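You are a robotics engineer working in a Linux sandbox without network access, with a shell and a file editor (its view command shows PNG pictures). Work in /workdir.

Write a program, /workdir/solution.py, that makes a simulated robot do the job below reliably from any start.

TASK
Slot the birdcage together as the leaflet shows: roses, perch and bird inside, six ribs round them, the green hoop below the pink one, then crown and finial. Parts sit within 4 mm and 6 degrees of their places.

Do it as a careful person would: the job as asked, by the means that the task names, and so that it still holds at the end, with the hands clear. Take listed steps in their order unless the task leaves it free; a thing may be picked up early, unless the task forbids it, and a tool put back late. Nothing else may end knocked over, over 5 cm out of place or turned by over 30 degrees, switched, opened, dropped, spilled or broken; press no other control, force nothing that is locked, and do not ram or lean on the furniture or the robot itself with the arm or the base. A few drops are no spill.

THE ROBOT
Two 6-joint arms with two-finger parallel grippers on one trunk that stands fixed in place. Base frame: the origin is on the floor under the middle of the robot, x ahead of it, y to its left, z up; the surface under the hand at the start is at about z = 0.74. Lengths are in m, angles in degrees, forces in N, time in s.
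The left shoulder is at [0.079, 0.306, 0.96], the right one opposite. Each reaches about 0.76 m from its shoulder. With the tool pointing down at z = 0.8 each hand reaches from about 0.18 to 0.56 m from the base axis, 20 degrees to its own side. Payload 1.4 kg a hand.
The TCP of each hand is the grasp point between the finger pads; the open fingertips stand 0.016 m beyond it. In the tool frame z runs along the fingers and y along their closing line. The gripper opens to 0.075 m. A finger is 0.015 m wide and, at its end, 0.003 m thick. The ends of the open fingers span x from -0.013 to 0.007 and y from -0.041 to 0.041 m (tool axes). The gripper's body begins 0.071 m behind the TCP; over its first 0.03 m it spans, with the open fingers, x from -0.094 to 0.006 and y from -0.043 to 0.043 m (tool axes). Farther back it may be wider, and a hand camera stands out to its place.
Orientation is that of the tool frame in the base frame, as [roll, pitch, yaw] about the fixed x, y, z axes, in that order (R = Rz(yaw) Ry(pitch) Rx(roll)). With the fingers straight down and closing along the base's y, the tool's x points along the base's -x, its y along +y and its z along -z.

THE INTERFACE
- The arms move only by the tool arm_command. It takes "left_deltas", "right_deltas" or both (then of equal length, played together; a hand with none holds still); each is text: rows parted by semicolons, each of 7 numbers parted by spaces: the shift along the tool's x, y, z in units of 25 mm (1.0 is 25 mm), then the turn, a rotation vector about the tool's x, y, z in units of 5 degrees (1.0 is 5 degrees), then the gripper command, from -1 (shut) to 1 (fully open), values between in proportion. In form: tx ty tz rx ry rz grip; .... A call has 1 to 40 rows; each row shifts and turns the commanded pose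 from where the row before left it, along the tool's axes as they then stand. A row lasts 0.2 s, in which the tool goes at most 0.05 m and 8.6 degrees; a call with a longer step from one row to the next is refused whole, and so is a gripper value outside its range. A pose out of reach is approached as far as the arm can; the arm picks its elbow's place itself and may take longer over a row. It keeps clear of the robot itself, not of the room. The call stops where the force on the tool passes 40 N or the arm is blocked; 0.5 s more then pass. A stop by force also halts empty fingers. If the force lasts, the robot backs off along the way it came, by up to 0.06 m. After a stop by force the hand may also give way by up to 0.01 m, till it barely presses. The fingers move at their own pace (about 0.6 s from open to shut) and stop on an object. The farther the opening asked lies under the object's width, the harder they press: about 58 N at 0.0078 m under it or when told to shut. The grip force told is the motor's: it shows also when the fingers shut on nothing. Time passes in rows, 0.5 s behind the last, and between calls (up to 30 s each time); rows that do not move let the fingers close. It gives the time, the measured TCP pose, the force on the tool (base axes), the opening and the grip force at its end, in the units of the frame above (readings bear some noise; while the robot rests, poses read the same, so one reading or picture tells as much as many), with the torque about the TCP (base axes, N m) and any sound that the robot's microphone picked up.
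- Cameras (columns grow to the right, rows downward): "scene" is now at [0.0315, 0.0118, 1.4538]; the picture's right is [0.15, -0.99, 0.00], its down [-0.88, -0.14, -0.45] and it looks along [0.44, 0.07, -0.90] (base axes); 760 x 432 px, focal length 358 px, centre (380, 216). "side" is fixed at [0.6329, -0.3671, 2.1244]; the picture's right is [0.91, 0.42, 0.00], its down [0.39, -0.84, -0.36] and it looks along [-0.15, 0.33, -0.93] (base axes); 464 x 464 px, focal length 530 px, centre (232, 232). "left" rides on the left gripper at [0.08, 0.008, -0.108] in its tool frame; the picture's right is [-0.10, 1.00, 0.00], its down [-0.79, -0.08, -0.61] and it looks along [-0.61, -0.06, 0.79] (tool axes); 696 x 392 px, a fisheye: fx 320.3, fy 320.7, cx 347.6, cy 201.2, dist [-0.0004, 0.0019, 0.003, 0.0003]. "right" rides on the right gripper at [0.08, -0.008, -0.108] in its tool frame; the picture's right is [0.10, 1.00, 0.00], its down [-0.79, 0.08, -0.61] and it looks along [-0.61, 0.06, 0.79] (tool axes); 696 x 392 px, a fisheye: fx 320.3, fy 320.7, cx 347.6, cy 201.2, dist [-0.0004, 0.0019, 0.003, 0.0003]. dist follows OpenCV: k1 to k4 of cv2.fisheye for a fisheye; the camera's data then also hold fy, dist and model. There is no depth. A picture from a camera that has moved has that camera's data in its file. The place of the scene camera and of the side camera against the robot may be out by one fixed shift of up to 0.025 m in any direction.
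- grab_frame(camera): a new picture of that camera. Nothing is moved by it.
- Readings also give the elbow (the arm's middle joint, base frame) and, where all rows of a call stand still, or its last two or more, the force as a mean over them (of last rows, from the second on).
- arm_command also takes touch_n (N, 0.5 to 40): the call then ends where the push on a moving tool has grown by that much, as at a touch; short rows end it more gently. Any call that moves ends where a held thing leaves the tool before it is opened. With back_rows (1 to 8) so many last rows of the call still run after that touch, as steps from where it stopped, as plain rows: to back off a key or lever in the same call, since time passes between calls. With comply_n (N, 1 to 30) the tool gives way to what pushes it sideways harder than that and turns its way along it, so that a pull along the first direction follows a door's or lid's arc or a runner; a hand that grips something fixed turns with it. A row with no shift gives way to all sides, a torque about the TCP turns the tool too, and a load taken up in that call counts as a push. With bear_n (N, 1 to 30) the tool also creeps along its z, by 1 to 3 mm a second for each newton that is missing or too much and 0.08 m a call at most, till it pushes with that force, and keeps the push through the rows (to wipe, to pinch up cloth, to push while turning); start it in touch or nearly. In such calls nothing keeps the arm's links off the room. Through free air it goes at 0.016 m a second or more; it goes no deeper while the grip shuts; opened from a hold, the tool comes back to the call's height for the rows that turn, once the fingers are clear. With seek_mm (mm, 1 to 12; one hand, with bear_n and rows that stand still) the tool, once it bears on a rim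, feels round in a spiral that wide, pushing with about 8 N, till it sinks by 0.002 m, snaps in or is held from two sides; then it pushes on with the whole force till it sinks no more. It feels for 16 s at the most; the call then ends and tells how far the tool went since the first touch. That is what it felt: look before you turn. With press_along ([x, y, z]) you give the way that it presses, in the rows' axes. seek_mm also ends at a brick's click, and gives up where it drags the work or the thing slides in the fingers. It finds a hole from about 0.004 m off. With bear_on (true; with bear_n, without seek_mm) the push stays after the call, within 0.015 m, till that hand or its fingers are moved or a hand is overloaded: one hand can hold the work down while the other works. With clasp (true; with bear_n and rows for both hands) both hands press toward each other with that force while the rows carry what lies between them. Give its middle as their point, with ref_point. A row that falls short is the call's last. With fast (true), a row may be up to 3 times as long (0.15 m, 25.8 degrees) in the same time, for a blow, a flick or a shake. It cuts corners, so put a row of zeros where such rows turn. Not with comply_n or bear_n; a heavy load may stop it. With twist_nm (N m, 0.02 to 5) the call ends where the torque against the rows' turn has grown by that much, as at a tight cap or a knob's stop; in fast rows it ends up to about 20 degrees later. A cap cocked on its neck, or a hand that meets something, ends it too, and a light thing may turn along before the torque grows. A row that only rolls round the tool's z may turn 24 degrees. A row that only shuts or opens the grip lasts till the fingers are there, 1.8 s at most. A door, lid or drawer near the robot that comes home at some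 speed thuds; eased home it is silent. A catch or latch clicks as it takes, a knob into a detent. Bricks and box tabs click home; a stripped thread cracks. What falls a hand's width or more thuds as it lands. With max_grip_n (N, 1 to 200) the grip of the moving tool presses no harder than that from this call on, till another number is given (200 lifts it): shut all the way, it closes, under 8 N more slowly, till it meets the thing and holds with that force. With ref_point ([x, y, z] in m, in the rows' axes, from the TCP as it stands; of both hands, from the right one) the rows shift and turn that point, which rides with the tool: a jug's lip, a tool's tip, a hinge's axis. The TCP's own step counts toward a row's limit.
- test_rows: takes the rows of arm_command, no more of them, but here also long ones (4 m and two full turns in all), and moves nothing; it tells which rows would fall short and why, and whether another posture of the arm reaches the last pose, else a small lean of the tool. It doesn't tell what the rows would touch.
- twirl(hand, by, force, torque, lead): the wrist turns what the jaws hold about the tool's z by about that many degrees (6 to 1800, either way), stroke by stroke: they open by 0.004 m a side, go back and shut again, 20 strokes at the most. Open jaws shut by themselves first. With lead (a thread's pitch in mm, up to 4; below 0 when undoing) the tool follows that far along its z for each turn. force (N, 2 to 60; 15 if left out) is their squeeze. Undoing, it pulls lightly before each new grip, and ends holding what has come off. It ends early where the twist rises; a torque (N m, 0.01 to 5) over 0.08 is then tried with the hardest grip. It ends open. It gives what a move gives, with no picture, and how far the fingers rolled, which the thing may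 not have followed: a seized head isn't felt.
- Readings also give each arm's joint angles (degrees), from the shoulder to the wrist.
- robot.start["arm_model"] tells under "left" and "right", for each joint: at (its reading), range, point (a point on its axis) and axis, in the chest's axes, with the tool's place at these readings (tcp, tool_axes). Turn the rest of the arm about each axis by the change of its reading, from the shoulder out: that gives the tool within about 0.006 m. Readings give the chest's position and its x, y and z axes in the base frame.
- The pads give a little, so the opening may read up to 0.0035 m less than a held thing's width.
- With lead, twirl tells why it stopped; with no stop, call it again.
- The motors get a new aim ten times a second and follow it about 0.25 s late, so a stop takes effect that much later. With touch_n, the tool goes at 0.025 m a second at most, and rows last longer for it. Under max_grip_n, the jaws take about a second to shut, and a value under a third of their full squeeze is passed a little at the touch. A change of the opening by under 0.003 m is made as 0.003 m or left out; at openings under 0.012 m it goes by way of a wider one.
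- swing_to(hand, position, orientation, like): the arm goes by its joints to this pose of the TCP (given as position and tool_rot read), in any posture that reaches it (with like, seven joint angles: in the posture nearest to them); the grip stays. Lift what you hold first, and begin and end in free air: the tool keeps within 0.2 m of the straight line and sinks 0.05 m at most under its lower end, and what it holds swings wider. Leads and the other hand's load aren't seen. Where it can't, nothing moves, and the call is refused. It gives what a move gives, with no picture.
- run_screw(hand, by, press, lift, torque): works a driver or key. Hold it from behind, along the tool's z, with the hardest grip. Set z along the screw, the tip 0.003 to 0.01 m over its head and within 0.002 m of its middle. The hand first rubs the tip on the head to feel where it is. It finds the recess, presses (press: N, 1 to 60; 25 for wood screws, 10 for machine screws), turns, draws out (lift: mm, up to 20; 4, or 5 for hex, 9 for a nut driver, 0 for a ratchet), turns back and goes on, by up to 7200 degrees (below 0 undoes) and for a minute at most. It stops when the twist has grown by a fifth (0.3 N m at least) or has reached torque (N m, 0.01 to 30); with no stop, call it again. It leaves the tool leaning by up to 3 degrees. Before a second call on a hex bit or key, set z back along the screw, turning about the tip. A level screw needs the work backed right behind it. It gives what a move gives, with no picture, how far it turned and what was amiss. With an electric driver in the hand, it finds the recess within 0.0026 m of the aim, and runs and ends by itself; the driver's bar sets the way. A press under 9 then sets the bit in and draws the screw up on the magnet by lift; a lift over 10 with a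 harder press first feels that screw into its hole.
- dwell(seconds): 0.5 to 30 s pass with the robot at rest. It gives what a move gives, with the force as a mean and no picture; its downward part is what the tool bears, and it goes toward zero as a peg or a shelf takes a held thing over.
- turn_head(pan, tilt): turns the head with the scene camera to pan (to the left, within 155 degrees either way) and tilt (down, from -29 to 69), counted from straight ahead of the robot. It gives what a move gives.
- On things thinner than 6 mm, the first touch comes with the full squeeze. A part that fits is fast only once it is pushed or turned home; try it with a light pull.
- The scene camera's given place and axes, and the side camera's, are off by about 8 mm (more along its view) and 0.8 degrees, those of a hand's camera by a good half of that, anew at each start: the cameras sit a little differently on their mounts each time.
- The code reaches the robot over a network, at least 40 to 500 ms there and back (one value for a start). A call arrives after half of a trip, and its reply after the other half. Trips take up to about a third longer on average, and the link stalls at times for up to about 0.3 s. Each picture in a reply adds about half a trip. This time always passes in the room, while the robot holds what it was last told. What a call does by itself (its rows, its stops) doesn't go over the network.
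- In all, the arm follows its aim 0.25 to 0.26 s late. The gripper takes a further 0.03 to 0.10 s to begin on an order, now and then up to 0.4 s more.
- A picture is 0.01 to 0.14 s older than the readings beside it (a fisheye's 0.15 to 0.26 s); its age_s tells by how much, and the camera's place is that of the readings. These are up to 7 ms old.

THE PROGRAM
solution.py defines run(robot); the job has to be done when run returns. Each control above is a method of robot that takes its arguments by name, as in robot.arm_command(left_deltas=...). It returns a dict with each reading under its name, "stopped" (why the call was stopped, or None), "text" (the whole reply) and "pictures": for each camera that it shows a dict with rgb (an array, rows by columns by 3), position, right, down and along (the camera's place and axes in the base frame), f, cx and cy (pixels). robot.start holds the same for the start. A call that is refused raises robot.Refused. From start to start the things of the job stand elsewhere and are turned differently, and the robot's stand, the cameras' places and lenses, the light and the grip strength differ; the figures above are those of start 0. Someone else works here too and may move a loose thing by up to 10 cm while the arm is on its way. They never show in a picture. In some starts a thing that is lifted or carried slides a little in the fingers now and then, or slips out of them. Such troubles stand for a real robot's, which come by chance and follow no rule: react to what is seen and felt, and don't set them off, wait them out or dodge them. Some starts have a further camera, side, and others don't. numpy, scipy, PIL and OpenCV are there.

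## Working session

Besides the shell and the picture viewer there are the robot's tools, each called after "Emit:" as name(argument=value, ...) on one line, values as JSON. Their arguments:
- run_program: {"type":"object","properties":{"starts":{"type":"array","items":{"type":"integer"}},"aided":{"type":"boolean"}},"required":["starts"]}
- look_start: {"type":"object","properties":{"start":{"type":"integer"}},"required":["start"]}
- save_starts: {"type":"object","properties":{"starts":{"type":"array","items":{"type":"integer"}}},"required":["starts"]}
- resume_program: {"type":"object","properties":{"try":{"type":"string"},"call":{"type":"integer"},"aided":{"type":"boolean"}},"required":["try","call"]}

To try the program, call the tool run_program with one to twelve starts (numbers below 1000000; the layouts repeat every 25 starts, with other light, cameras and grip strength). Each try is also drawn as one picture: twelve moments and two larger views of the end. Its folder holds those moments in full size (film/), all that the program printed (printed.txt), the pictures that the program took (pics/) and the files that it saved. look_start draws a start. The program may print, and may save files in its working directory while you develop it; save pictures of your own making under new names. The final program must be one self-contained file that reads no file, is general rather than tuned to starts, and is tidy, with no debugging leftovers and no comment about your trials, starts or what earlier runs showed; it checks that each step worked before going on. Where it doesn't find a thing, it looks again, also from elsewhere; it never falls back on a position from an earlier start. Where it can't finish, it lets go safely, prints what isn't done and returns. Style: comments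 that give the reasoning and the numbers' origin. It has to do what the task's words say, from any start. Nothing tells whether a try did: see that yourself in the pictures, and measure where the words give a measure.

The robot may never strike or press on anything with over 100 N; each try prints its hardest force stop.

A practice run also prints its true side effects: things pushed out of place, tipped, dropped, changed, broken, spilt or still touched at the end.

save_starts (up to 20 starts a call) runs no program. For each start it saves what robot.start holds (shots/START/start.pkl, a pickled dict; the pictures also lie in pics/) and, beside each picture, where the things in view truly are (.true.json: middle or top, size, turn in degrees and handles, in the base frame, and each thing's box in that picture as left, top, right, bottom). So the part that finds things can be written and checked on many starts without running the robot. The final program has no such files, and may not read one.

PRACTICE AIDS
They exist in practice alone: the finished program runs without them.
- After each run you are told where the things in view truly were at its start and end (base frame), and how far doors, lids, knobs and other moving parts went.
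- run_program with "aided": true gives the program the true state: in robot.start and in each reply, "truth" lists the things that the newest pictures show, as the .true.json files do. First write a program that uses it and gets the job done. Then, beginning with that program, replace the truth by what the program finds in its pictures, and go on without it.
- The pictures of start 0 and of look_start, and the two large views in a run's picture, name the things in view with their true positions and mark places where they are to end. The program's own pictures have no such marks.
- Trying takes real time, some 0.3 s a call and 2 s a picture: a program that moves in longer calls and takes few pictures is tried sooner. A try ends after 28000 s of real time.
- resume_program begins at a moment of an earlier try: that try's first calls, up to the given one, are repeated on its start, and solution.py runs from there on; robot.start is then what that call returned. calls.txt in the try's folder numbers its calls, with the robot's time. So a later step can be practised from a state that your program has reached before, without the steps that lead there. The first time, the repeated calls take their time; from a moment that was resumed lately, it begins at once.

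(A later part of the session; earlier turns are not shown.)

```bash
cd /workdir && cat src/f_fit.py src/g_room.py
```

```text
# ----------------------------------------------------------------------------------------------
# Fitting a shape's outline to the edges in one or more pictures
# ----------------------------------------------------------------------------------------------

def likeness(rgb, colour):
    """From 0 to 1: how well white-balanced colours go with an entry (or array of entries) of COLOURS."""
    log, entry = np.log(np.maximum(rgb, 0) + 0.04), COLOUR_TABLE[colour]
    light = np.log(np.maximum(rgb.mean(-1), 0) + 0.04)
    off = (((log[..., 0] - log[..., 1] - entry[..., 0]) / entry[..., 2]) ** 2
           + ((log[..., 2] - log[..., 1] - entry[..., 1]) / entry[..., 3]) ** 2
           + ((light - np.clip(light, entry[..., 4], entry[..., 5])) / 0.2) ** 2)
    return np.exp(-0.5 * np.maximum(off - 1, 0))


def unhidden(view, points, screens, slack=1.0):
    """Which points the camera sees past the given (solid, pose) pairs."""
    eye = view.T[:3, 3]
    rays, distance = unit(points - eye), np.linalg.norm(points - eye, axis=1)
    free = view.shows(view.pixels(points))
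    for solid, T in screens:
        free[free] = solid.cast(T, eye, rays[free])[0] > distance[free] - slack
    return free


def outline(solid, T, view, screens=(), pitch=2.0):
    """Visible outline points about pitch pixels apart: place, outward direction, colour inside, roughness."""
    eye = view.T[:3, 3]
    local_eye = (eye - T[:3, 3]) @ T[:3, :3]
    points, outward, colours = [], [], []
    for corners, middle, colour in zip(solid.corners, solid.middles, solid.colours):
        sight, offsets = unit(middle - local_eye), corners - local_eye
        right = unit(np.array([sight[1] - 0.3 * sight[2], 0.5 * sight[2] - sight[0], 0.3 * sight[0] - 0.5 * sight[1]]))
        flat = offsets @ np.array([right, np.cross(sight, right)]).T / np.maximum(offsets @ sight, 1)[:, None] * view.f[0]
        loop = cv2.convexHull(flat.astype(np.float32), returnPoints=False)[:, 0]
        loop = np.r_[loop, loop[0]]
        way = np.r_[0, np.cumsum(np.linalg.norm(np.diff(flat[loop], axis=0), axis=1) + 1e-9)]
        stops = np.arange(min(pitch, way[-1]) / 2, way[-1], pitch)
        k = np.searchsorted(way, stops) - 1
        edges = corners[loop[k + 1]] - corners[loop[k]]
        found = corners[loop[k]] + edges * ((stops - way[k]) / (way[k + 1] - way[k]))[:, None]
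        points.append(found)
        outward.append(np.cross(edges, found - local_eye))
        colours.append(np.full(len(found), colour))
    local, colours = np.vstack(points), np.concatenate(colours)
    points, outward = carry(T, local), unit(np.vstack(outward)) @ T[:3, :3].T
    distance = np.linalg.norm(points - eye, axis=1)
    pixel = (distance / view.f[0])[:, None] * outward
    keep = solid.cast(T, eye, unit(points + 1.0 * pixel - eye))[1] != colours
    reach, inside = solid.cast(T, eye, unit(points[keep] - 1.0 * pixel[keep] - eye))
    keep[keep] = (inside == colours[keep]) & (reach > distance[keep] - 0.6 * solid.radius - 3)
    for side in (-2, 2):
        keep[keep] = unhidden(view, points[keep] + side * pixel[keep], screens)
    return points[keep], outward[keep], colours[keep], solid.rough(local[keep])


GRID_LINE = -1      # in place of a colour: a thin light line on the mat rather than an edge


def edge_strength(line, colours):
    """Along rows of colours half a pixel apart: a signal that peaks at edges, and each place's worth as one."""
    inside, outside = (line[:, :-8] + line[:, 1:-7]) / 2, (line[:, 8:] + line[:, 7:-1]) / 2
    change, tint = line[:, 6:-2] + line[:, 5:-3] - line[:, 3:-5] - line[:, 2:-6], unit(inside + outside + 0.05)
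    size = np.sqrt(np.sum(change ** 2, -1) + 3 * np.sum(np.cross(change, tint) ** 2, -1))
    # Thin lines and shadows leave the tint alike on both sides, so tint counts more than brightness.
    jump = outside - inside
    contrast = np.sqrt(np.sum(jump ** 2, -1) + 12 * np.sum(np.cross(jump, tint) ** 2, -1))
    contrast /= np.linalg.norm(inside + outside, axis=-1) / 2 + 0.15
    weight = (contrast ** 2 / (contrast ** 2 + 0.2 ** 2) * (0.15 + 0.85 * likeness(inside, colours[:, None]))
              * (1 - 0.5 * likeness(outside, colours[:, None])))
    return size, weight


def line_strength(line):
    light = np.log(line.sum(-1) + 0.1)
    ridge = (light[:, 3:-5] + light[:, 4:-4] + light[:, 5:-3]) / 3 - (light[:, :-8] + light[:, 8:]) / 2
    sides = np.minimum(*(likeness(side, COLOUR_NAMES.index("mat")) for side in (line[:, :-8], line[:, 8:])))
    return ridge, sides * np.maximum(ridge, 0) ** 2 / (ridge ** 2 + 0.035 ** 2)


def edge_candidates(view, pixels, normals, colours, reach):
    """The four likeliest edges on each search line: offsets (px) and weights from 0 to 1."""
    step = 0.5
    offsets = np.arange(-reach - 3, reach + 3.01, step)
    spots, along = pixels[:, None] + offsets[:, None] * normals[:, None], normals[:, None, ::-1] * [1, -1]
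    if colours[0] == GRID_LINE:
        size, weight = line_strength(sum(sample(view.balanced, spots + k * along) for k in (-2.4, -0.8, 0.8, 2.4)) / 4)
    else:
        size, weight = edge_strength(sum(sample(view.balanced, spots + k * along) for k in (-0.5, 0.5)) / 2, colours)
    before, here, after = size[:, :-2], size[:, 1:-1], size[:, 2:]
    weight = weight[:, 1:-1] * ((here > before) & (here >= after))
    places = offsets[5:-5] + step * np.clip((before - after) / np.minimum(2 * (before + after - 2 * here), -1e-9), -1, 1)
    best = np.argsort(-weight, 1)[:, :4]
    return np.take_along_axis(places, best, 1), np.take_along_axis(weight, best, 1)


Fit = collections.namedtuple("Fit", "T covariance support count")


def fit_edges(outlines, guess, covariance, rounds=4, tries=1500):
    """The pose near guess whose outlines lie best on edges. outlines(T) gives (view, outline) pairs.

    covariance is the guess's, for a step about its origin. support is the share of the outline that found its edge."""
    dice, prior = np.random.default_rng(1), np.linalg.inv(covariance)
    T, spread = guess, covariance
    for round_ in range(rounds):
        J, places, weights, blur = [], [], [], []
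        for view, (points, outward, colours, rough) in outlines(T):
            if len(points):
                pixels = view.pixels(points)
                normals = view.pixels(points + 0.1 * outward) - pixels
                scale = np.linalg.norm(normals, axis=1) * 10
                J.append(np.c_[outward, np.radians(np.cross(points - T[:3, 3], outward))] * scale[:, None])
                reach = int(np.clip(2.5 * np.sqrt(np.sum(J[-1] @ spread * J[-1], 1).max()) + 3, 4, 40))
                found = edge_candidates(view, pixels, unit(normals), colours, reach)
                places.append(found[0]), weights.append(found[1]), blur.append(rough * scale)
        if sum(map(len, J)) < 12:
            return Fit(guess, covariance, 0.0, 0)
        J, places, weights, blur = np.vstack(J), np.vstack(places), np.vstack(weights), np.concatenate(blur)
        home, x = step_between(T, guess), np.zeros(6)
        # Neighbouring points err together: about ten of them count as one measurement.
        worth = 0.1
        if round_ < rounds - 2:
            some = slice(None, None, len(J) // 150 + 1)
            cloud = spread
            for width in (2.5, 1.8, 1.3):
                steps = np.vstack([x, x + dice.standard_normal((tries, 6)) @ np.linalg.cholesky(cloud).T])
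                miss = ((steps @ J[some].T)[..., None] - places[some]).astype(np.float32)
                score = (weights[some] * np.exp(-0.5 * miss ** 2 / (width ** 2 + blur[some, None] ** 2))).max(2).mean(1)
                score = 3 * worth * len(J) * score - 0.5 * np.sum((steps - home) @ prior * (steps - home), 1)
                top = steps[np.argsort(-score)[:25]]
                x, cloud = top[0], (top - top[0]).T @ (top - top[0]) / len(top) + 0.003 * spread
        for width in (1.5, 1.5, 1.0, 1.0, 0.8, 0.8):
            variance = (width ** 2 + blur ** 2)[:, None]
            miss = places - (J @ x)[:, None]
            match = weights * np.exp(-0.5 * miss ** 2 / variance)
            share = worth * match / (match.sum(1, keepdims=True) + 0.12) / (0.4 ** 2 + blur[:, None] ** 2)
            H = (J.T * share.sum(1)) @ J + prior
            x = x + np.linalg.solve(H, J.T @ (share * miss).sum(1) + prior @ (home - x))
        T, spread = nudged(T, x), 0.12 * spread + 4 * np.linalg.inv(H)
    support = np.minimum(1.6 * (weights * np.exp(-0.5 * miss ** 2 / (1.2 ** 2 + blur[:, None] ** 2))).max(1), 1)
    return Fit(T, np.linalg.inv(H), support.mean(), len(J))


def fit_solid(solid, guess, covariance, views, screens=(), **options):
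    """Each view brings its own fingers as screens; further screens are whatever else may stand in the way."""
    pitch = 2.0 if solid.radius < 50 else 3.5
    return fit_edges(lambda T: [(v, outline(solid, T, v, [*v.screens, *screens], pitch)) for v in views],
                     guess, covariance, **options)


def board_marks():
    """Points 1 mm apart on the board's sharp edges and grid lines: place, tangent, outward direction, colour."""
    marks = []

    def line(a, b, colour):
        a, b = np.array(a, float), np.array(b, float)
        count = int(np.linalg.norm(b - a))
        marks.append(np.c_[a + (np.arange(count)[:, None] + 0.5) / count * (b - a),
                           np.tile(np.r_[unit(b - a), np.cross(unit(b - a), Z), colour], (count, 1))])

    def box(sides, z, colour, T=np.eye(4)):
        corners = carry(T, [(sides[i], sides[j], z) for i, j in ((0, 2), (1, 2), (1, 3), (0, 3), (0, 2))])
        for a, b in zip(corners, corners[1:]):
            line(a, b, COLOUR_NAMES.index(colour))

    def circle(centre, radius, colour):
        out = heading(np.arange(0, 360, 57.3 / radius))
        marks.append(np.c_[centre + radius * out, np.cross(Z, out), out, np.full(len(out), COLOUR_NAMES.index(colour))])

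    box(MAT, 0, "mat"), box(RACK, RACK_TOP, "wood"), box(STRIP, STRIP_TOP, "wood")
    circle(Z * FLOOR_TOP, FLOOR_RADIUS, "white"), circle(Z * FLOOR_TOP, 3.55, "hole")
    for angle in (60, -60, 180):
        circle(heading(angle) * ROSE_RADIUS + Z * FLOOR_TOP, 2.6, "hole")
    for angle in range(30, 360, 60):
        box((SLOT_RADIUS - 8.1, SLOT_RADIUS + 8.1, -2, 2), FLOOR_TOP, "hole", pose(turn(Z * angle)))
    for x in np.arange(GRID[0], GRID[1] + 1, CELL):
        line((x, GRID[2], 0), (x, GRID[3], 0), GRID_LINE)
    for y in np.arange(GRID[2], GRID[3] + 1, CELL):
        line((GRID[0], y, 0), (GRID[1], y, 0), GRID_LINE)
    marks = np.vstack(marks)
    return marks[:, :3], marks[:, 3:6], marks[:, 6:9], marks[:, 9].astype(int)


MARKS = board_marks()


def locate_camera(view, covariance, screens=()):
    """Fits the board into a picture taken from about view.T. Returns a Fit of the camera's pose."""
    points, tangents, outward, colours = MARKS
    eye, pixels = view.T[:3, 3], view.pixels(points)
    across = unit(np.cross(tangents, points - eye))
    squeeze = np.sum(across * outward, 1)
    across *= np.sign(squeeze)[:, None]
    scale = view.f[0] / np.linalg.norm(points - eye, axis=1)
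    # Thinned out evenly in the picture; the floor's holes count most, as they are what the parts go into.
    pitch = np.select([colours == GRID_LINE, colours == COLOUR_NAMES.index("hole")], [9.0, 1.5], 5.0)
    way = np.cumsum(np.minimum(np.linalg.norm(view.pixels(points + tangents) - pixels, axis=1) / pitch, 1))
    keep = (np.diff(np.floor(way), prepend=0) > 0) & view.shows(pixels, 6)
    keep &= np.abs(squeeze) * scale * np.select([colours == GRID_LINE, pitch < 2], [CELL / 7, 4.6 / 2.5], 10) > 1
    keep[keep] = unhidden(view, points[keep] + 0.3 * Z, [(FIXTURES, np.eye(4)), *view.screens, *screens], 3)

    def outlines(*groups):
        return lambda T: [(view, (carry(T, points[g]), across[g] @ T[:3, :3].T, colours[g], rough + np.zeros(g.sum())))
                          for g, rough in groups]

    holes = pitch < 2
    edges, lines = [(keep & ~holes & (colours != GRID_LINE), 0.6), (keep & holes, 0.1)], [(keep & (colours == GRID_LINE), 0)]
    # The edges say which cell of the grid it is; the grid then gives the fine fit.
    covariance, T = spread_at(covariance, -eye), np.eye(4)
    if np.trace(covariance[:3, :3]) > 3 * 3.0 ** 2:
        coarse = fit_edges(outlines(*edges), T, covariance, 4)
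        T, covariance = coarse.T, np.linalg.inv(np.linalg.inv(12 * coarse.covariance) + np.linalg.inv(covariance))
    fit = fit_edges(outlines(*edges, *lines), T, covariance, 3, 600)
    return Fit(inverse(fit.T) @ view.T, spread_at(fit.covariance, eye), fit.support, fit.count)


# Where the hand cameras are meant to sit, as the start's data give it. Each is really some mm off.
MOUNT = {"left": pose(turn([-28.47, -31.37, 91.74]), [79.9, 7.7, -107.6]),
         "right": pose(turn([-30.55, -27.71, 81.08]), [79.9, -7.7, -107.6])}


def find_mount(hand, views):
    """The camera's true place on the gripper, from the outline of the open fingers in its own pictures."""
    def finger_edges(view, T):
        z, low = np.arange(15, -48, -1.0), np.arange(15, -20, -0.7)
        thick, back = np.interp(-z, -FINGER[:, 0], FINGER[:, 2]), np.interp(low, [-20, -10, 0, 8, 16],
                                                                            [-31.8, -25.6, -19.2, -12.6, -5.4])
        points, outward = [], []
        for side in (-1, 1):
            for curve, out in ((np.c_[0 * z + FINGER_FRONT, side * (view.opening / 2 + thick), z], side * Y),
                               (np.c_[back, 0 * low + side * view.opening / 2, low], -side * Y)):
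                curve = carry(T, curve)
                across = unit(np.cross(np.gradient(curve, axis=0), curve - view.T[:3, 3]))
                points.append(curve), outward.append(across * np.sign(across @ out)[:, None])
        points = np.vstack(points)
        return points, np.vstack(outward), np.full(len(points), COLOUR_NAMES.index("dark")), np.zeros(len(points))

    views = [copy.copy(view) for view in views]
    for view in views:
        view.T = MOUNT[hand]
    fit = fit_edges(lambda T: [(v, finger_edges(v, T)) for v in views], np.eye(4),
                    spread_at(spread_of(4.5, 0.3), -MOUNT[hand][:3, 3]), 5)
    return inverse(fit.T) @ MOUNT[hand], fit.support
# ----------------------------------------------------------------------------------------------
# Clearance. An arm is a set of balls; what stands around is a cloud of surface points.
# ----------------------------------------------------------------------------------------------

@functools.lru_cache(256)
def gripper_balls(opening):
    """Centres in the tool's frame and radii, for the fingers, the body, the camera and its stalk."""
    balls, z = [], 14.8
    while z > -62:
        back, thick = (np.interp(-z, -FINGER[:, 0], FINGER[:, k]) for k in (1, 2))
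        r = thick / 2
        count = int((FINGER_FRONT - back - thick) / max(4, 1.4 * r)) + 2
        balls += [(x, side * (opening / 2 + r), z, r)
                  for x in np.linspace(FINGER_FRONT - r, back + r, count) for side in (-1, 1)]
        z -= max(3.5, 1.3 * r)
    balls += [(x, y, -75, 16) for x in (-8, -30, -52, -76) for y in (-35, -12, 12, 35)]
    balls += [(-44, 0, z, 32) for z in (-105, -130, -155, -180)]
    balls += [(x, 0, -120, 10) for x in (0, 15, 30, 45, 60)] + [(82, y, -110, 22) for y in (-6, 6)]
    balls = np.array(balls)
    return balls[:, :3], balls[:, 3]


def place_all(poses, points):
    return points @ np.swapaxes(poses[:, :3, :3], 1, 2) + poses[:, None, :3, 3]


def arm_balls(hand, board, poses, opening):
    """The whole arm's balls in the board's frame, for an array of tool poses."""
    points, axes, _ = chain(hand, joints_for(hand, board @ poses)[0])
    shoulder, elbow, wrist, fork = points[:, 1], points[:, 2], points[:, 3], points[:, 4]
    links = np.stack([shoulder + s * (elbow - shoulder) for s in (0.4, 0.7, 1)]
                     + [elbow + s * (wrist - elbow) for s in (0.2, 0.4, 0.6, 0.8, 1)] + [fork + 42 * axes[:, 4]], 1)
    centres, radii = gripper_balls(round(opening))
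    return (np.concatenate([place_all(poses, centres), carry(inverse(board), links)], 1),
            np.r_[radii, 48, 48, 52, 48, 45, 45, 42, 42, 38])


BASE_PLATE_FRONT, BASE_PLATE_Z = 178, (700, 850)          # base frame, with the margin that the robot keeps
LEAFLET_FRONT = MAT[1] + 45                               # the leaflet stands behind the mat


def ground_under(points):
    return np.where(in_box(points, MAT, 3), 0.0, -MAT_THICKNESS)


class Room:
    """What a hand has to keep clear of: things as (solid, pose) pairs, and perhaps the other arm's balls."""

    def __init__(self, board, things, other_arm=None):
        self.board, self.other_arm = board, other_arm
        self.tree = cKDTree(np.vstack([carry(T, solid.skin()) for solid, T in things]))

    def gaps(self, centres, radii, ground=True):
        """The least gap for each row of balls; gaps over 30 mm aren't told apart."""
        gap = np.full(centres.shape[:2], 30.0)
        for those in (radii < 12, radii >= 12):
            if those.any():
                far = 30 + radii[those].max()
                gap[:, those] = np.minimum(self.tree.query(centres[:, those], distance_upper_bound=far)[0], far) - radii[those]
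        if ground:
            gap = np.minimum(gap, centres[..., 2] - ground_under(centres) - radii)
        gap = np.minimum(gap, np.maximum(LEAFLET_FRONT - centres[..., 0], centres[..., 2] - 350) - radii)
        x, _, z = np.moveaxis(carry(self.board, centres), -1, 0)
        plate = np.hypot(np.maximum(x - BASE_PLATE_FRONT, 0), np.abs(z - np.clip(z, *BASE_PLATE_Z)))
        gap = np.minimum(np.minimum(gap, plate - radii).min(1), 30)
        if self.other_arm is not None:
            others, sizes = self.other_arm
            apart = (cdist(centres.reshape(-1, 3), others) - sizes).min(1).reshape(centres.shape[:2])
            gap = np.minimum(gap, (apart - radii).min(1))
        return gap

    def clearance(self, hand, poses, opening, load=None):
        """For each tool pose the least gap round the arm and its load (a solid and its pose in the tool)."""
        gap = self.gaps(*arm_balls(hand, self.board, poses, opening))
        if load is not None:
            points = carry(load[1], load[0].skin(5.0))
            gap = np.minimum(gap, self.gaps(place_all(poses, points), np.zeros(len(points))))
        return gap


def straight(A, B, step=10.0):
    """Poses on the straight way from A to B, without A."""
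    change = step_between(A, B)
    count = int(max(np.linalg.norm(change[:3]) / step, np.linalg.norm(change[3:]) / 3)) + 1
    return np.array([nudged(A, change * k / count) for k in range(1, count + 1)])


def by_joints(hand, board, A, B):
    """Poses on the way that turns each joint evenly from A to B, without A."""
    a, b = joints_for(hand, board @ np.array([A, B]))[0]
    count = int(np.abs(b - a).max() / 2) + 1
    return np.concatenate([inverse(board) @ chain(hand, a + np.arange(1, count)[:, None] / count * (b - a))[2], [B]])


def find_way(room, hand, A, B, opening, load=None):
    """A way from A to B that stays in reach and 20 mm clear of everything (less near its ends), or None."""
    ends = room.clearance(hand, np.array([A, B]), opening, load)
    least_room = min(3.0, *joints_for(hand, room.board @ np.array([A, B]))[1]) - 1

    def fine(way):
        if joints_for(hand, room.board @ way)[1].min() < least_room:
            return False
        away = [np.linalg.norm(way[:, :3, 3] - end[:3, 3], axis=1) for end in (A, B)]
        need = np.minimum(20, np.minimum(*(gap - 1.5 + 0.25 * np.maximum(d - 25, 0) for gap, d in zip(ends, away))))
        return all((room.clearance(hand, way[k::4], opening, load) >= need[k::4]).all() for k in range(min(4, len(way))))

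    def exits(T):
        return [T] + [shifted(T, Z * up - T[:3, 2] * back)
                      for up, back in ((40, 0), (15, 40), (90, 0), (60, 60), (150, 0), (130, 70), (220, 30))]

    def length(stops):
        return np.abs(np.diff(joints_for(hand, room.board @ np.array(stops))[0], axis=0)).max(1).sum()

    starts = [T for T in exits(A) if T is A or fine(straight(A, T))]
    goals = [T for T in exits(B) if T is B or fine(straight(B, T))]
    routes = sorted(([a, b] for a in starts for b in goals), key=lambda r: length([A, *r, B]))
    dice, joints = np.random.default_rng(2), joints_for(hand, room.board @ np.array([A, B]))[0]
    detours = []
    for _ in range(150):
        middle = joints.mean(0) + dice.normal(0, [25, 20, 20, 20, 25, 25]) - [0, 15, 0, 0, 0, 0]
        middle = inverse(room.board) @ chain(hand, np.clip(middle, JOINT_LOW + 20, JOINT_HIGH - 10))[2]
        detours.append([starts[dice.integers(len(starts))], middle, goals[dice.integers(len(goals))]])
    for route in itertools.chain(routes, sorted(detours, key=lambda r: length([A, *r, B]))):
        way = np.concatenate([by_joints(hand, room.board, a, b) for a, b in zip(route, route[1:])])
        if fine(way):
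            return np.concatenate([straight(A, route[0]), way, straight(route[-1], B)])
    return None
```

```bash
cd /workdir && cat src/h_rig.py src/i_grasps.py dev.py xp.py exp.py solution.py tools/env.py
```

```text
# ----------------------------------------------------------------------------------------------
# The robot, seen from the board: true poses go in and come out, rows and readings stay in here.
# ----------------------------------------------------------------------------------------------

class Trouble(Exception):
    """A step did not work out; the caller looks again and tries anew."""


class Rig:
    def __init__(self, robot):
        self.robot, self.reply = robot, robot.start
        first = {name: View(robot.start["pictures"][name]) for name in ("scene", *HANDS)}
        self.white = dict.fromkeys(first, np.float32([180, 180, 180]))
        self.mount, self.finger_views = dict(MOUNT), {hand: [] for hand in HANDS}
        self.board, places = find_board(first.values()), [np.zeros(6)]
        for name, view in first.items():
            self._balance(name, view)
            view.T = inverse(self.board) @ view.told
            fit = locate_camera(view, spread_of(20, 2.5))
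            if fit.support > 0.62:
                places.append(step_between(self.board, view.told @ inverse(fit.T)) * [1, 1, 0, 0, 0, 1])
        self.board = nudged(self.board, np.median(places[1:] or places, 0))
        self.error = {hand: ArmError(hand) for hand in HANDS}
        self.aim = {hand: self.reading(hand) for hand in HANDS}     # where the rows last sent the tool
        self.asked = dict.fromkeys(HANDS, WIDEST)                   # the opening that the rows ask for
        for hand in HANDS:
            self.error[hand].moved_to(self.reading(hand))
        self.first_views = [self._worked_out(hand, first[hand]) for hand in HANDS]

    def reading(self, hand):
        R = Rotation.from_euler("xyz", self.reply[hand + "_tool_rot"], degrees=True).as_matrix()
        return pose(R, np.array(self.reply[hand + "_position"]) * 1000)

    def opening(self, hand):
        return self.reply[hand + "_grip_width"] * 1000

    def tool(self, hand):
        return inverse(self.board) @ self.error[hand].true_pose(self.reading(hand))[0]

    def balls(self, hand):
        centres, radii = arm_balls(hand, self.board, self.tool(hand)[None], self.opening(hand))
        return centres[0], radii

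    def look(self, hand):
        return self._worked_out(hand, View(self.robot.grab_frame(camera=hand)["pictures"][hand]))

    def _balance(self, camera, view):
        white = white_of(view)
        self.white[camera] = self.white[camera] if white is None else white
        view.balanced = view.rgb / self.white[camera]

    def _worked_out(self, hand, view):
        """Finds where a hand's picture was taken from, and learns the arm's error from that."""
        self._balance(hand, view)
        view.opening = self.opening(hand)
        if len(self.finger_views[hand]) < 4 and view.opening > 30:
            self.finger_views[hand].append(view)
            self.mount[hand] = find_mount(hand, self.finger_views[hand])[0]
        read, mount, back = self.reading(hand), self.mount[hand], inverse(self.board)

        def expect():
            true, covariance = self.error[hand].true_pose(read)
            view.tool, view.T = back @ true, back @ true @ mount
            view.screens = [(gripper_solid(round(view.opening)), view.tool)]
            return spread_at(spread_turned(covariance, back[:3, :3]), (view.T - view.tool)[:3, 3])

        covariance = expect()
        # The second, wider try is for a board that has been nudged.
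        for leeway in (spread_of(2, 0.3), spread_of(12, 1.5)):
            fit = locate_camera(view, 2 * covariance + leeway)
            view.located = fit.support > 0.58 and fit.count > 80
            if view.located:
                found = fit.T @ inverse(mount)
                noise = spread_at(0.3 * fit.covariance, (found - fit.T)[:3, 3]) + spread_of(0.1, 0.03)
                self.error[hand].learn(read, self.board @ found, spread_turned(noise, self.board[:3, :3]))
                break
        view.covariance = expect()
        return view

    def send(self, hand, aims, pace=40.0, wait=0, **options):
        """Plays rows through these poses, which are readings. pace is in mm a row. Returns why it stopped, or None."""
        def size(A, B):
            change = step_between(A, B)
            return max(np.linalg.norm(change[:3]) / pace, np.linalg.norm(change[3:]) / min(8.0, pace / 3))

        stops = [self.aim[hand]]
        for aim, after in zip(aims, [*aims[1:], None]):
            if after is None or size(stops[-1], after) > 1:
                change, count = step_between(stops[-1], aim), int(size(stops[-1], aim)) + 1
                stops += [nudged(stops[-1], change * k / count) for k in range(1, count + 1)]
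        stops += [stops[-1]] * wait
        grip = np.clip(2 * self.asked[hand] / WIDEST - 1, -1, 1)
        for first in range(0, len(stops) - 1, 40):
            part = stops[first:first + 41]
            steps = [inverse(A) @ B for A, B in zip(part, part[1:])]
            rows = ["%.4f " * 6 % (*S[:3, 3] / 25, *turn_of(S[:3, :3]) / 5) + "%.3f" % grip for S in steps]
            self.reply = self.robot.arm_command(**{hand + "_deltas": "; ".join(rows)}, **options)
            for aim in part[1:-1]:
                self.error[hand].moved_to(aim)
            self.error[hand].moved_to(self.reading(hand))
            self.aim[hand] = part[-1]
            if self.reply["stopped"] or "bear_n" in options or np.abs(step_between(part[-1], self.reading(hand))).max() > 6:
                self.aim[hand] = self.reading(hand)
            if self.reply["stopped"]:
                return self.reply["stopped"]
        return None

    def follow(self, hand, way, **options):
        return self.send(hand, [self.error[hand].reading_for(self.board @ T) for T in way], **options)

    def settle(self, hand, goal, within=0.7, tries=4):
        """Friction leaves the tool short of its aim: moves the aim on by what is missing. Returns what is left."""
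        for attempt in range(tries + 1):
            miss = step_between(self.board @ self.tool(hand), self.board @ goal)
            if attempt == tries or (np.linalg.norm(miss[:3]) < within and np.linalg.norm(miss[3:]) < 1.5 * within):
                return np.linalg.norm(miss[:3])
            self.send(hand, [nudged(self.aim[hand], miss)])

    def set_jaws(self, hand, opening, **options):
        self.asked[hand] = opening
        return self.send(hand, [], wait=1, **options)
# ----------------------------------------------------------------------------------------------
# Grasps, and where each part belongs
# ----------------------------------------------------------------------------------------------

Grasp = collections.namedtuple("Grasp", "G width cost")        # G: the tool's pose in the part's frame


def fan(centre, closing, width, cost=0.0, depths=(7,), both_ways=True, step=15):
    """All grasps that close along one line, the fingers coming from any side. depth: the line's z in the tool."""
    closing = unit(closing)
    first = unit(np.cross(closing, Z if abs(closing[2]) < 0.9 else X))
    grasps = []
    for y in (closing, -closing)[:1 + both_ways]:
        for angle, depth in itertools.product(range(0, 360, step), depths):
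            z = turn(y * angle) @ first
            x = np.cross(y, z)
            # The pad's middle lies further back in x the further up the finger it is.
            grasps.append(Grasp(pose(np.c_[x, y, z], centre - depth * z + 0.3 * (14 - depth) * x), width,
                                cost + 0.15 * max(depth - 7, 0)))
    return grasps


def on_rib(radius, height):
    return np.array([radius - SLOT_RADIUS, 0, height])


def hoop_grasps(inner):
    return fan(np.array([-inner - 25, 0, 3]), Y, 17, depths=(9, 12))


GRASPS = {
    "rose": fan(Z * 15, Y, 26, depths=(5, 9), both_ways=False, step=10),
    "perch": (fan(Z * 46.5, Y, 16, depths=(7, 11), both_ways=False, step=10)
              + fan(Z * 24, Y, 13.5, 1.0, depths=(7, 11), both_ways=False, step=10)),
    "finial": fan(Z * 15, Y, 16, depths=(7, 11), both_ways=False, step=10),
    "crown": fan(Z * 6.5, Y, 55, depths=(10, 13), both_ways=False, step=10),
    "bird": fan(np.array([-1, 0, 15]), Y, 22, depths=(7,)),
    "rib": [g for r, z in ((63, 22), (60.5, 50), (59, 75), (55.5, 100), (52.5, 120)) for g in fan(on_rib(r, z), Y, 4, depths=(3,))],
    "green hoop": hoop_grasps(GREEN_INNER),
    "pink hoop": hoop_grasps(PINK_INNER),
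}

ROUND = ("rose", "perch", "finial", "crown")


def twins(kind):
    """The turns that leave a part looking the same."""
    step = 15 if kind in ROUND else 180 if "hoop" in kind else 360
    return np.array([pose(turn(Z * a)) for a in range(0, 360, step)])


def in_slot(angle):
    return pose(turn(Z * angle), heading(angle) * SLOT_RADIUS + Z * FLOOR_TOP)


# The leaflet's order. The far ribs go in first, while the near side is still open to reach through.
PLACES = ([("rose", pose(p=heading(angle) * 29 + Z * FLOOR_TOP)) for angle in (60, -60, 180)]
          + [("perch", pose(p=Z * FLOOR_TOP)), ("bird", pose(turn(Z * -70), Z * (FLOOR_TOP + 51)))]
          + [("rib", in_slot(angle)) for angle in (30, -30, -90, 90, 150, -150)]
          + [("green hoop", pose(p=Z * (FLOOR_TOP + 35))), ("pink hoop", pose(p=Z * (FLOOR_TOP + 87))),
             ("crown", pose(p=Z * (FLOOR_TOP + 155))), ("finial", pose(p=Z * (FLOOR_TOP + 176)))])

Stance = collections.namedtuple("Stance", "cost hand grasp tool opening")


def backed(poses, distance, up=0.0):
    poses = np.array(poses)
    poses[..., :3, 3] += up * Z - distance * poses[..., :3, 2]
    return poses


def stances(room, hand, kind, T, lift, grasps=None):
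    """The ways in which a hand can hold a part that is at T, open there, back off, and go up by lift; best first."""
    grasps = GRASPS[kind] if grasps is None else grasps
    tools = (T @ twins(kind))[:, None] @ np.array([g.G for g in grasps])
    which, tools = np.tile(np.arange(len(grasps)), len(tools)), tools.reshape(-1, 4, 4)
    room_left = np.min([joints_for(hand, room.board @ poses)[1]
                        for poses in (tools, backed(tools, 35), backed(tools, 0, lift))], 0)
    low = place_all(tools, np.array([[82, 0, -110], [-44, 0, -180], [0, 0, 15]]))[..., 2] < [18, 28, -5]
    found = []
    for width in {g.width for g in grasps}:
        left = np.array([grasps[k].width == width for k in which]) & (room_left > 5) & ~low.any(1)
        for spare, tightness in ((18, 0.0), (10, 1.5)):
            those, opening = np.nonzero(left)[0], min(width + spare, WIDEST)
            gaps = np.full(len(those), 30.0)
            for poses in (tools, backed(tools, 15), backed(tools, 35)):
                open_ = gaps > 2
                if open_.any():
                    gaps[open_] = np.minimum(gaps[open_], room.clearance(hand, poses[those[open_]], opening))
            for k, gap in zip(those[gaps > 2], gaps[gaps > 2]):
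                left[k] = False
                cost = grasps[which[k]].cost + tightness + 6 / gap + 25 / min(room_left[k], 35)
                found.append(Stance(cost, hand, which[k], tools[k], opening))
    return sorted(found, key=lambda s: s.cost)
"""Development harness: loads src, records every call."""
import glob,pickle,time,sys,os,traceback
os.environ['OMP_NUM_THREADS']='1'; os.environ['OPENBLAS_NUM_THREADS']='1'
for _f in sorted(glob.glob('/workdir/src/*.py')): exec(compile(open(_f).read(),_f,'exec'))
cv2.setNumThreads(1)
np.set_printoptions(precision=2,suppress=True,linewidth=200)
_log=open('log.txt','a'); _t0=time.time()
def log(*a):
    print('%5.0f'%(time.time()-_t0),*[('%.2f'%x if isinstance(x,(float,np.floating)) else x) for x in a],file=_log,flush=True)
class Recorder:
    def __init__(s,robot): s._r=robot; s.start=robot.start; s.Refused=robot.Refused; s.calls=0; s.shots=0; s.last=robot.start; s.truth=robot.start.get('truth'); s.f=open('calls.pkl','ab')
    def __getattr__(s,name):
        def call(**k):
            r=getattr(s._r,name)(**k); s.calls+=1
            if r.get('truth'): s.truth=r['truth']
            pickle.dump((name,k,{a:b for a,b in r.items() if a!='pictures'}),s.f); s.f.flush()
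            if name=='grab_frame':
                s.shots+=1; s.pic=r['pictures'][k['camera']]
            elif name!='test_rows':
                s.last=r; h='left' if 'left_deltas' in k else 'right'
                o={a:b for a,b in k.items() if not a.endswith('deltas')}
                log('  #%d'%s.calls,name[:3],h[0],k.get(h+'_deltas','').count(';')+1,o or '','F',np.array(r[h+'_wrist_force']).round(0),'w %.1f/%.0fN'%(r[h+'_grip_width']*1000,r[h+'_grip_force']),r['stopped'] or '')
            return r
        return call
_look=Rig.look
def look(self,hand):
    before=self.tool(hand); v=_look(self,hand); r=self.robot; v.n=r.shots
    pickle.dump(dict(pic=r.pic,cam=hand,read={k:x for k,x in r.last.items() if k!='pictures'},T=v.T,tool=v.tool,located=v.located,white=self.white[hand],opening=v.opening,board=self.board,truth=r.truth,call=r.calls),open('shot%03d.pkl'%r.shots,'wb'))
    log('  #%d'%r.calls,'shot',r.shots,hand[0],'surprise',step_between(before,v.tool) if v.located else 'NOT LOCATED'); return v
Rig.look=look
START=int(os.getcwd().split('start')[1].split('_')[0])
def in_rack(k): return pose(turn(Z*180),[-14.3,145+46*k,20])
def truths(rig,name):
    h=[t for t in rig.robot.start['truth'] if t['name']=='green hoop'][0]; o=np.array(h['centre'])*1000-[10,-187,0]; o[2]=746
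    return [(np.array(t['centre'])*1000-o,t) for t in rig.robot.truth if name in t['name']]
def vantages(room,hand,point,now,distance=190,avoid=None,opening=WIDEST):
    R=np.array([tool_turn(a,t,r) for a in range(-180,180,15) for t in range(10,71,10) for r in (0,)])
    T=np.tile(np.eye(4),(len(R),1,1)); T[:,:3,:3]=R; sight=R@np.array([-np.sin(.33),0,np.cos(.33)])
    T[:,:3,3]=point-distance*sight-R@MOUNT[hand][:3,3]
    q,m=joints_for(hand,room.board@T); ok=m>8; T,q,sight=T[ok],q[ok],sight[ok]
    g=room.clearance(hand,T,opening); cost=np.abs(q-joints_for(hand,room.board@now)[0]).max(1)/100+np.abs(angle_between(sight,-Z)-55)/20
    if avoid is not None: cost+=np.abs(angle_between(sight*[1,1,0],avoid*[1,1,0])-90)/20
    return [T[k] for k in np.argsort(cost) if g[k]>18]
def travel(rig,things,hand,goal,load=None):
    room=Room(rig.board,things,rig.balls(OTHER[hand])); w=find_way(room,hand,rig.tool(hand),goal,max(rig.asked[hand],rig.opening(hand)),load)
    if w is None: raise Trouble('no way')
    return rig.follow(hand,w)
PARK={'left':pose(tool_turn(0,10),[300,400,990]),'right':pose(tool_turn(0,10),[300,-400,990])}
def park(rig,things,h): return travel(rig,things,h,inverse(rig.board)@PARK[h])
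def th(T): z=T[:3,2]; return round(angle_between(z,-Z)),round(np.degrees(np.arctan2(z[1],z[0])))
def down_in(rig,h): return [float(x) for x in rig.aim[h][:3,:3].T@-Z]
def probe(rig,h,goals,grip=1):
    rows=[]; A=rig.aim[h]
    for B in goals: S=inverse(A)@B; rows.append('%.4f '*6%(*S[:3,3]/25,*turn_of(S[:3,:3])/5)+str(grip)); A=B
    return rig.robot.test_rows(**{h+'_deltas':'; '.join(rows)})['text'].replace('hand would fall short:','')[:150]
exec(open('/workdir/xp.py').read())
def carry_in(rig,things,h,kind,T,goal,grip,off,mode,lift=35):
    solid=SOLIDS[kind]; o=OTHER[h]
    picks=stances(Room(rig.board,things+[(solid,T)]),h,kind,T,lift); places=stances(Room(rig.board,things+[(solid,goal)]),h,kind,goal,lift)
    pick,place=min(((a,b) for a in picks for b in places if a.grasp==b.grasp),key=lambda p:p[0].cost+p[1].cost+abs(th(p[1].tool)[0]-38)/20)
    G=GRASPS[kind][pick.grasp].G; log('PICK',kind,th(pick.tool),th(place.tool),G[:3,3],pick.cost,place.cost)
    rig.asked[h]=pick.opening; travel(rig,things+[(solid,T)],h,backed(pick.tool,35)); v=rig.look(h)
    f=fit_solid(solid,T,spread_of([1.5,1.5,.3],[1,1,1]),[v],things[:1]); log('fit',step_between(T,f.T),f.support)
    goal_t=shifted(pick.tool,(carry(f.T,solid.middle)-carry(T,solid.middle))*[1,1,0]); T=shifted(T,(goal_t-pick.tool)[:3,3])
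    rig.follow(h,straight(rig.tool(h),goal_t),pace=12); log('left',rig.settle(h,goal_t)); rig.look(h)
    rig.set_jaws(h,0,max_grip_n=grip); v=rig.look(h); held=inverse(v.tool)@T
    rig.follow(h,straight(rig.tool(h),shifted(rig.tool(h),Z*lift)),pace=8); v=rig.look(h)
    f=fit_solid(solid,v.tool@held,spread_of([2,1,2],[2,4,2],v.tool[:3,:3]),[v]); log('in hand',step_between(held,inverse(v.tool)@f.T),f.support); held=inverse(v.tool)@f.T
    depth={'rib':18,'perch':10}.get(kind,8)
    def tool_for(held,up):
        P=place.tool@held
        R=swing(P[:3,2],Z)@place.tool[:3,:3] if kind in ROUND else goal[:3,:3]@held[:3,:3].T
        return pose(R,goal[:3,3]+Z*up-R@held[:3,3])
    travel(rig,things,h,tool_for(held,depth+6),(solid,held))
    room=Room(rig.board,things,rig.balls(h)); W=[w for d in(240,280,320,370) for w in vantages(room,o,goal[:3,3]+Z*25,rig.tool(o),d,rig.tool(h)[:3,2])]
    travel(rig,things+[(solid,rig.tool(h)@held)],o,W[0])
    def measure(held,tag):
        v=rig.look(h); w=rig.look(o); w.screens+=v.screens; C=spread_of([1.5,1,1.5],[2,3,2],v.tool[:3,:3])
        f1=fit_solid(solid,v.tool@held,C,[v],things[:1]); f=fit_solid(solid,v.tool@held,C,[v,w],things[:1])
        log(tag,'kept',step_between(goal,v.tool@held)[:3],'one',step_between(goal,f1.T)[:3],'two',step_between(goal,f.T)[:3],'tip',carry(f.T,-depth*Z)-goal[:3,3],'lean',f.T[:3,2][:2]*57.3,f.support)
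        return inverse(v.tool)@f.T
    held=measure(held,'hover'); t=shifted(tool_for(held,depth+2),off); rig.follow(h,[t],pace=5); log('left',rig.settle(h,t,.5)); held=measure(held,'low')
    if mode=='plain':
        rig.send(h,[shifted(rig.aim[h],-Z*(depth+5))],pace=2,wait=2)
    else:
        rig.send(h,[],wait=2,bear_n=10,seek_mm=5,press_along=down_in(rig,h)); log(rig.reply['text'][-700:])
    held=measure(held,'in')
    rig.set_jaws(h,place.opening); rig.follow(h,[backed(rig.tool(h),40)],pace=10)
    v=rig.look(h); w=rig.look(o); w.screens+=v.screens; f=fit_solid(solid,goal,spread_of(2,3),[v,w],things[:1]); log('END',step_between(goal,f.T),f.support,[(p,t['tilt'],t['yaw']) for p,t in truths(rig,kind) if np.hypot(*p[:2])<80])
    things.append((solid,f.T)); park(rig,things,o)
def run(robot):
    rig=Rig(robot); log(rig.board[:3,3])
    ribs=[(SOLIDS['rib'],in_rack(k)) for k in range(6)]; things=[(FIXTURES,np.eye(4))]+ribs[1:]
    for h in HANDS: park(rig,things+ribs[:1],h); rig.look(h)
    roses=sorted([p for p,t in truths(rig,'rose')],key=lambda p:p[1]); R=[pose(p=p-Z*8.5) for p in roses]
    extra=[(SOLIDS['rose'],R[2]),(SOLIDS['bird'],pose(turn(-70*Z),[-165,-60,12]))]
    things+=extra
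    grip={4:200,29:25,54:200}[START]
    t=things+[ribs[0],(SOLIDS['rose'],R[1])]; carry_in(rig,t,'right','rose',R[0],PLACES[1][1],grip,[0,0,0],'plain'); things.append(t[-1]); park(rig,things,'right')
    t=things+[ribs[0]]; carry_in(rig,t,'left','rose',R[1],PLACES[0][1],grip,[2,-1.5,0],'seek'); things.append(t[-1])
    carry_in(rig,things,'left','rib',in_rack(0),in_slot(150),200,[0,0,0] if START!=54 else [1.5,1.5,0],'plain' if START==4 else 'seek')
def run(robot):
    g={'__name__':'dev'}
    exec(compile(open('/workdir/dev.py').read(),'dev.py','exec'),g)
    exec(compile(open('/workdir/exp.py').read(),'exp.py','exec'),g)
    try: g['run'](g['Recorder'](robot))
    except Exception:
        import traceback; g['log'](traceback.format_exc()); print(traceback.format_exc()[-600:])
import sys,glob,pickle,time,json,os
for _f in sorted(glob.glob('/workdir/src/*.py')): exec(compile(open(_f).read(),_f,'exec'))
np.set_printoptions(precision=2,suppress=True,linewidth=200)
_o=dict(globals()); exec(open('/workdir/tools/old_board.py').read(),_o); old_locate=_o['locate_camera']
def rundir(run):
    a=str(run).split('s'); return sorted(glob.glob(f'/workdir/runs/{int(a[0]):03d}_start'+(a[1] if len(a)>1 else '*')))[0]
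def load(run,n): return pickle.load(open(f'{rundir(run)}/shot{int(n):03d}.pkl','rb'))
def start(s): return pickle.load(open(f'/workdir/shots/{s}/start.pkl','rb'))
def truth(s):
    out={}
    for f in sorted(glob.glob(f'/workdir/shots/{s%25}/pics/*.true.json')):
        for t in json.load(open(f))['things']: out[(t['name'],tuple(t['centre']))]=t
    return list(out.values())
def true_board(s):
    t=[t for t in truth(s) if t['name']=='green hoop'][0]; c=np.array(t['centre'])*1000
    return pose(p=[c[0]-10,c[1]+187,746])
def read_pose(rd,h): return pose(Rotation.from_euler('xyz',rd[h+'_tool_rot'],degrees=True).as_matrix(),np.array(rd[h+'_position'])*1000)
_s=open('/workdir/tools/meas.py').read(); exec(_s[_s.index('def ortho'):_s.index('def loc6')])
def loc(run,n):
    d=load(run,n); v=View(d['pic']); B=true_board(int(rundir(run).split('start')[1])); g=inverse(B)@v.told
    r=old_locate(v,g,(12,3)); v.T=r[0] if r else g; v.ok=r is not None; v.read=d['read']; v.tool=inverse(B)@read_pose(d['read'],d['cam']) if d['cam'] in('left','right') else None; v.guess=g; v.hand=d['cam']
    v.opening=d['read'][d['cam']+'_grip_width']*1000 if d['cam'] in HANDS else 0; balance(v)
    return v
def balance(v):
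    w=white_of(v); v.balanced=v.rgb/(w if w is not None else np.float32([180,180,180])); return v
def overlay(v,items,centre,half=34,S=300,screens=(),gamma=.75,dots=True):
    c=v.pixels(centre); h=half*v.f[0]/np.linalg.norm(centre-v.T[:3,3]); k=2*h/S; sg=-1 if v.dist is not None else 1
    im=cv2.warpAffine(v.rgb[:,:,::-1].copy(),np.array([[sg*k,0,c[0]-sg*h],[0,sg*k,c[1]-sg*h]]),(S,S),flags=cv2.INTER_CUBIC|cv2.WARP_INVERSE_MAP)
    im=np.uint8(255*np.clip(im/255,0,1)**gamma).copy()
    for j,(solid,T) in enumerate(items):
        for p in (v.pixels(outline(solid,T,v,[*v.screens,*screens],2.5)[0])-c)*sg/k+S/2: cv2.circle(im,tuple(np.int32(p*16)),12,((0,0,255),(0,255,255),(255,255,0))[j%3],-1,cv2.LINE_AA,4)
    return im
def shot(run,n):
    d=load(run,n); v=View(d['pic']); v.T=d['T']; v.tool=d['tool']; v.located=d['located']; v.balanced=v.rgb/d['white']; v.opening=d['opening']; v.hand=d['cam']; v.d=d; v.n=n
    v.screens=[(gripper_solid(round(v.opening)),v.tool)] if v.tool is not None else []
    return v
def calls(run):
    f=open(rundir(run)+'/calls.pkl','rb'); out=[]
    while True:
        try: out.append(pickle.load(f))
        except EOFError: return out
```

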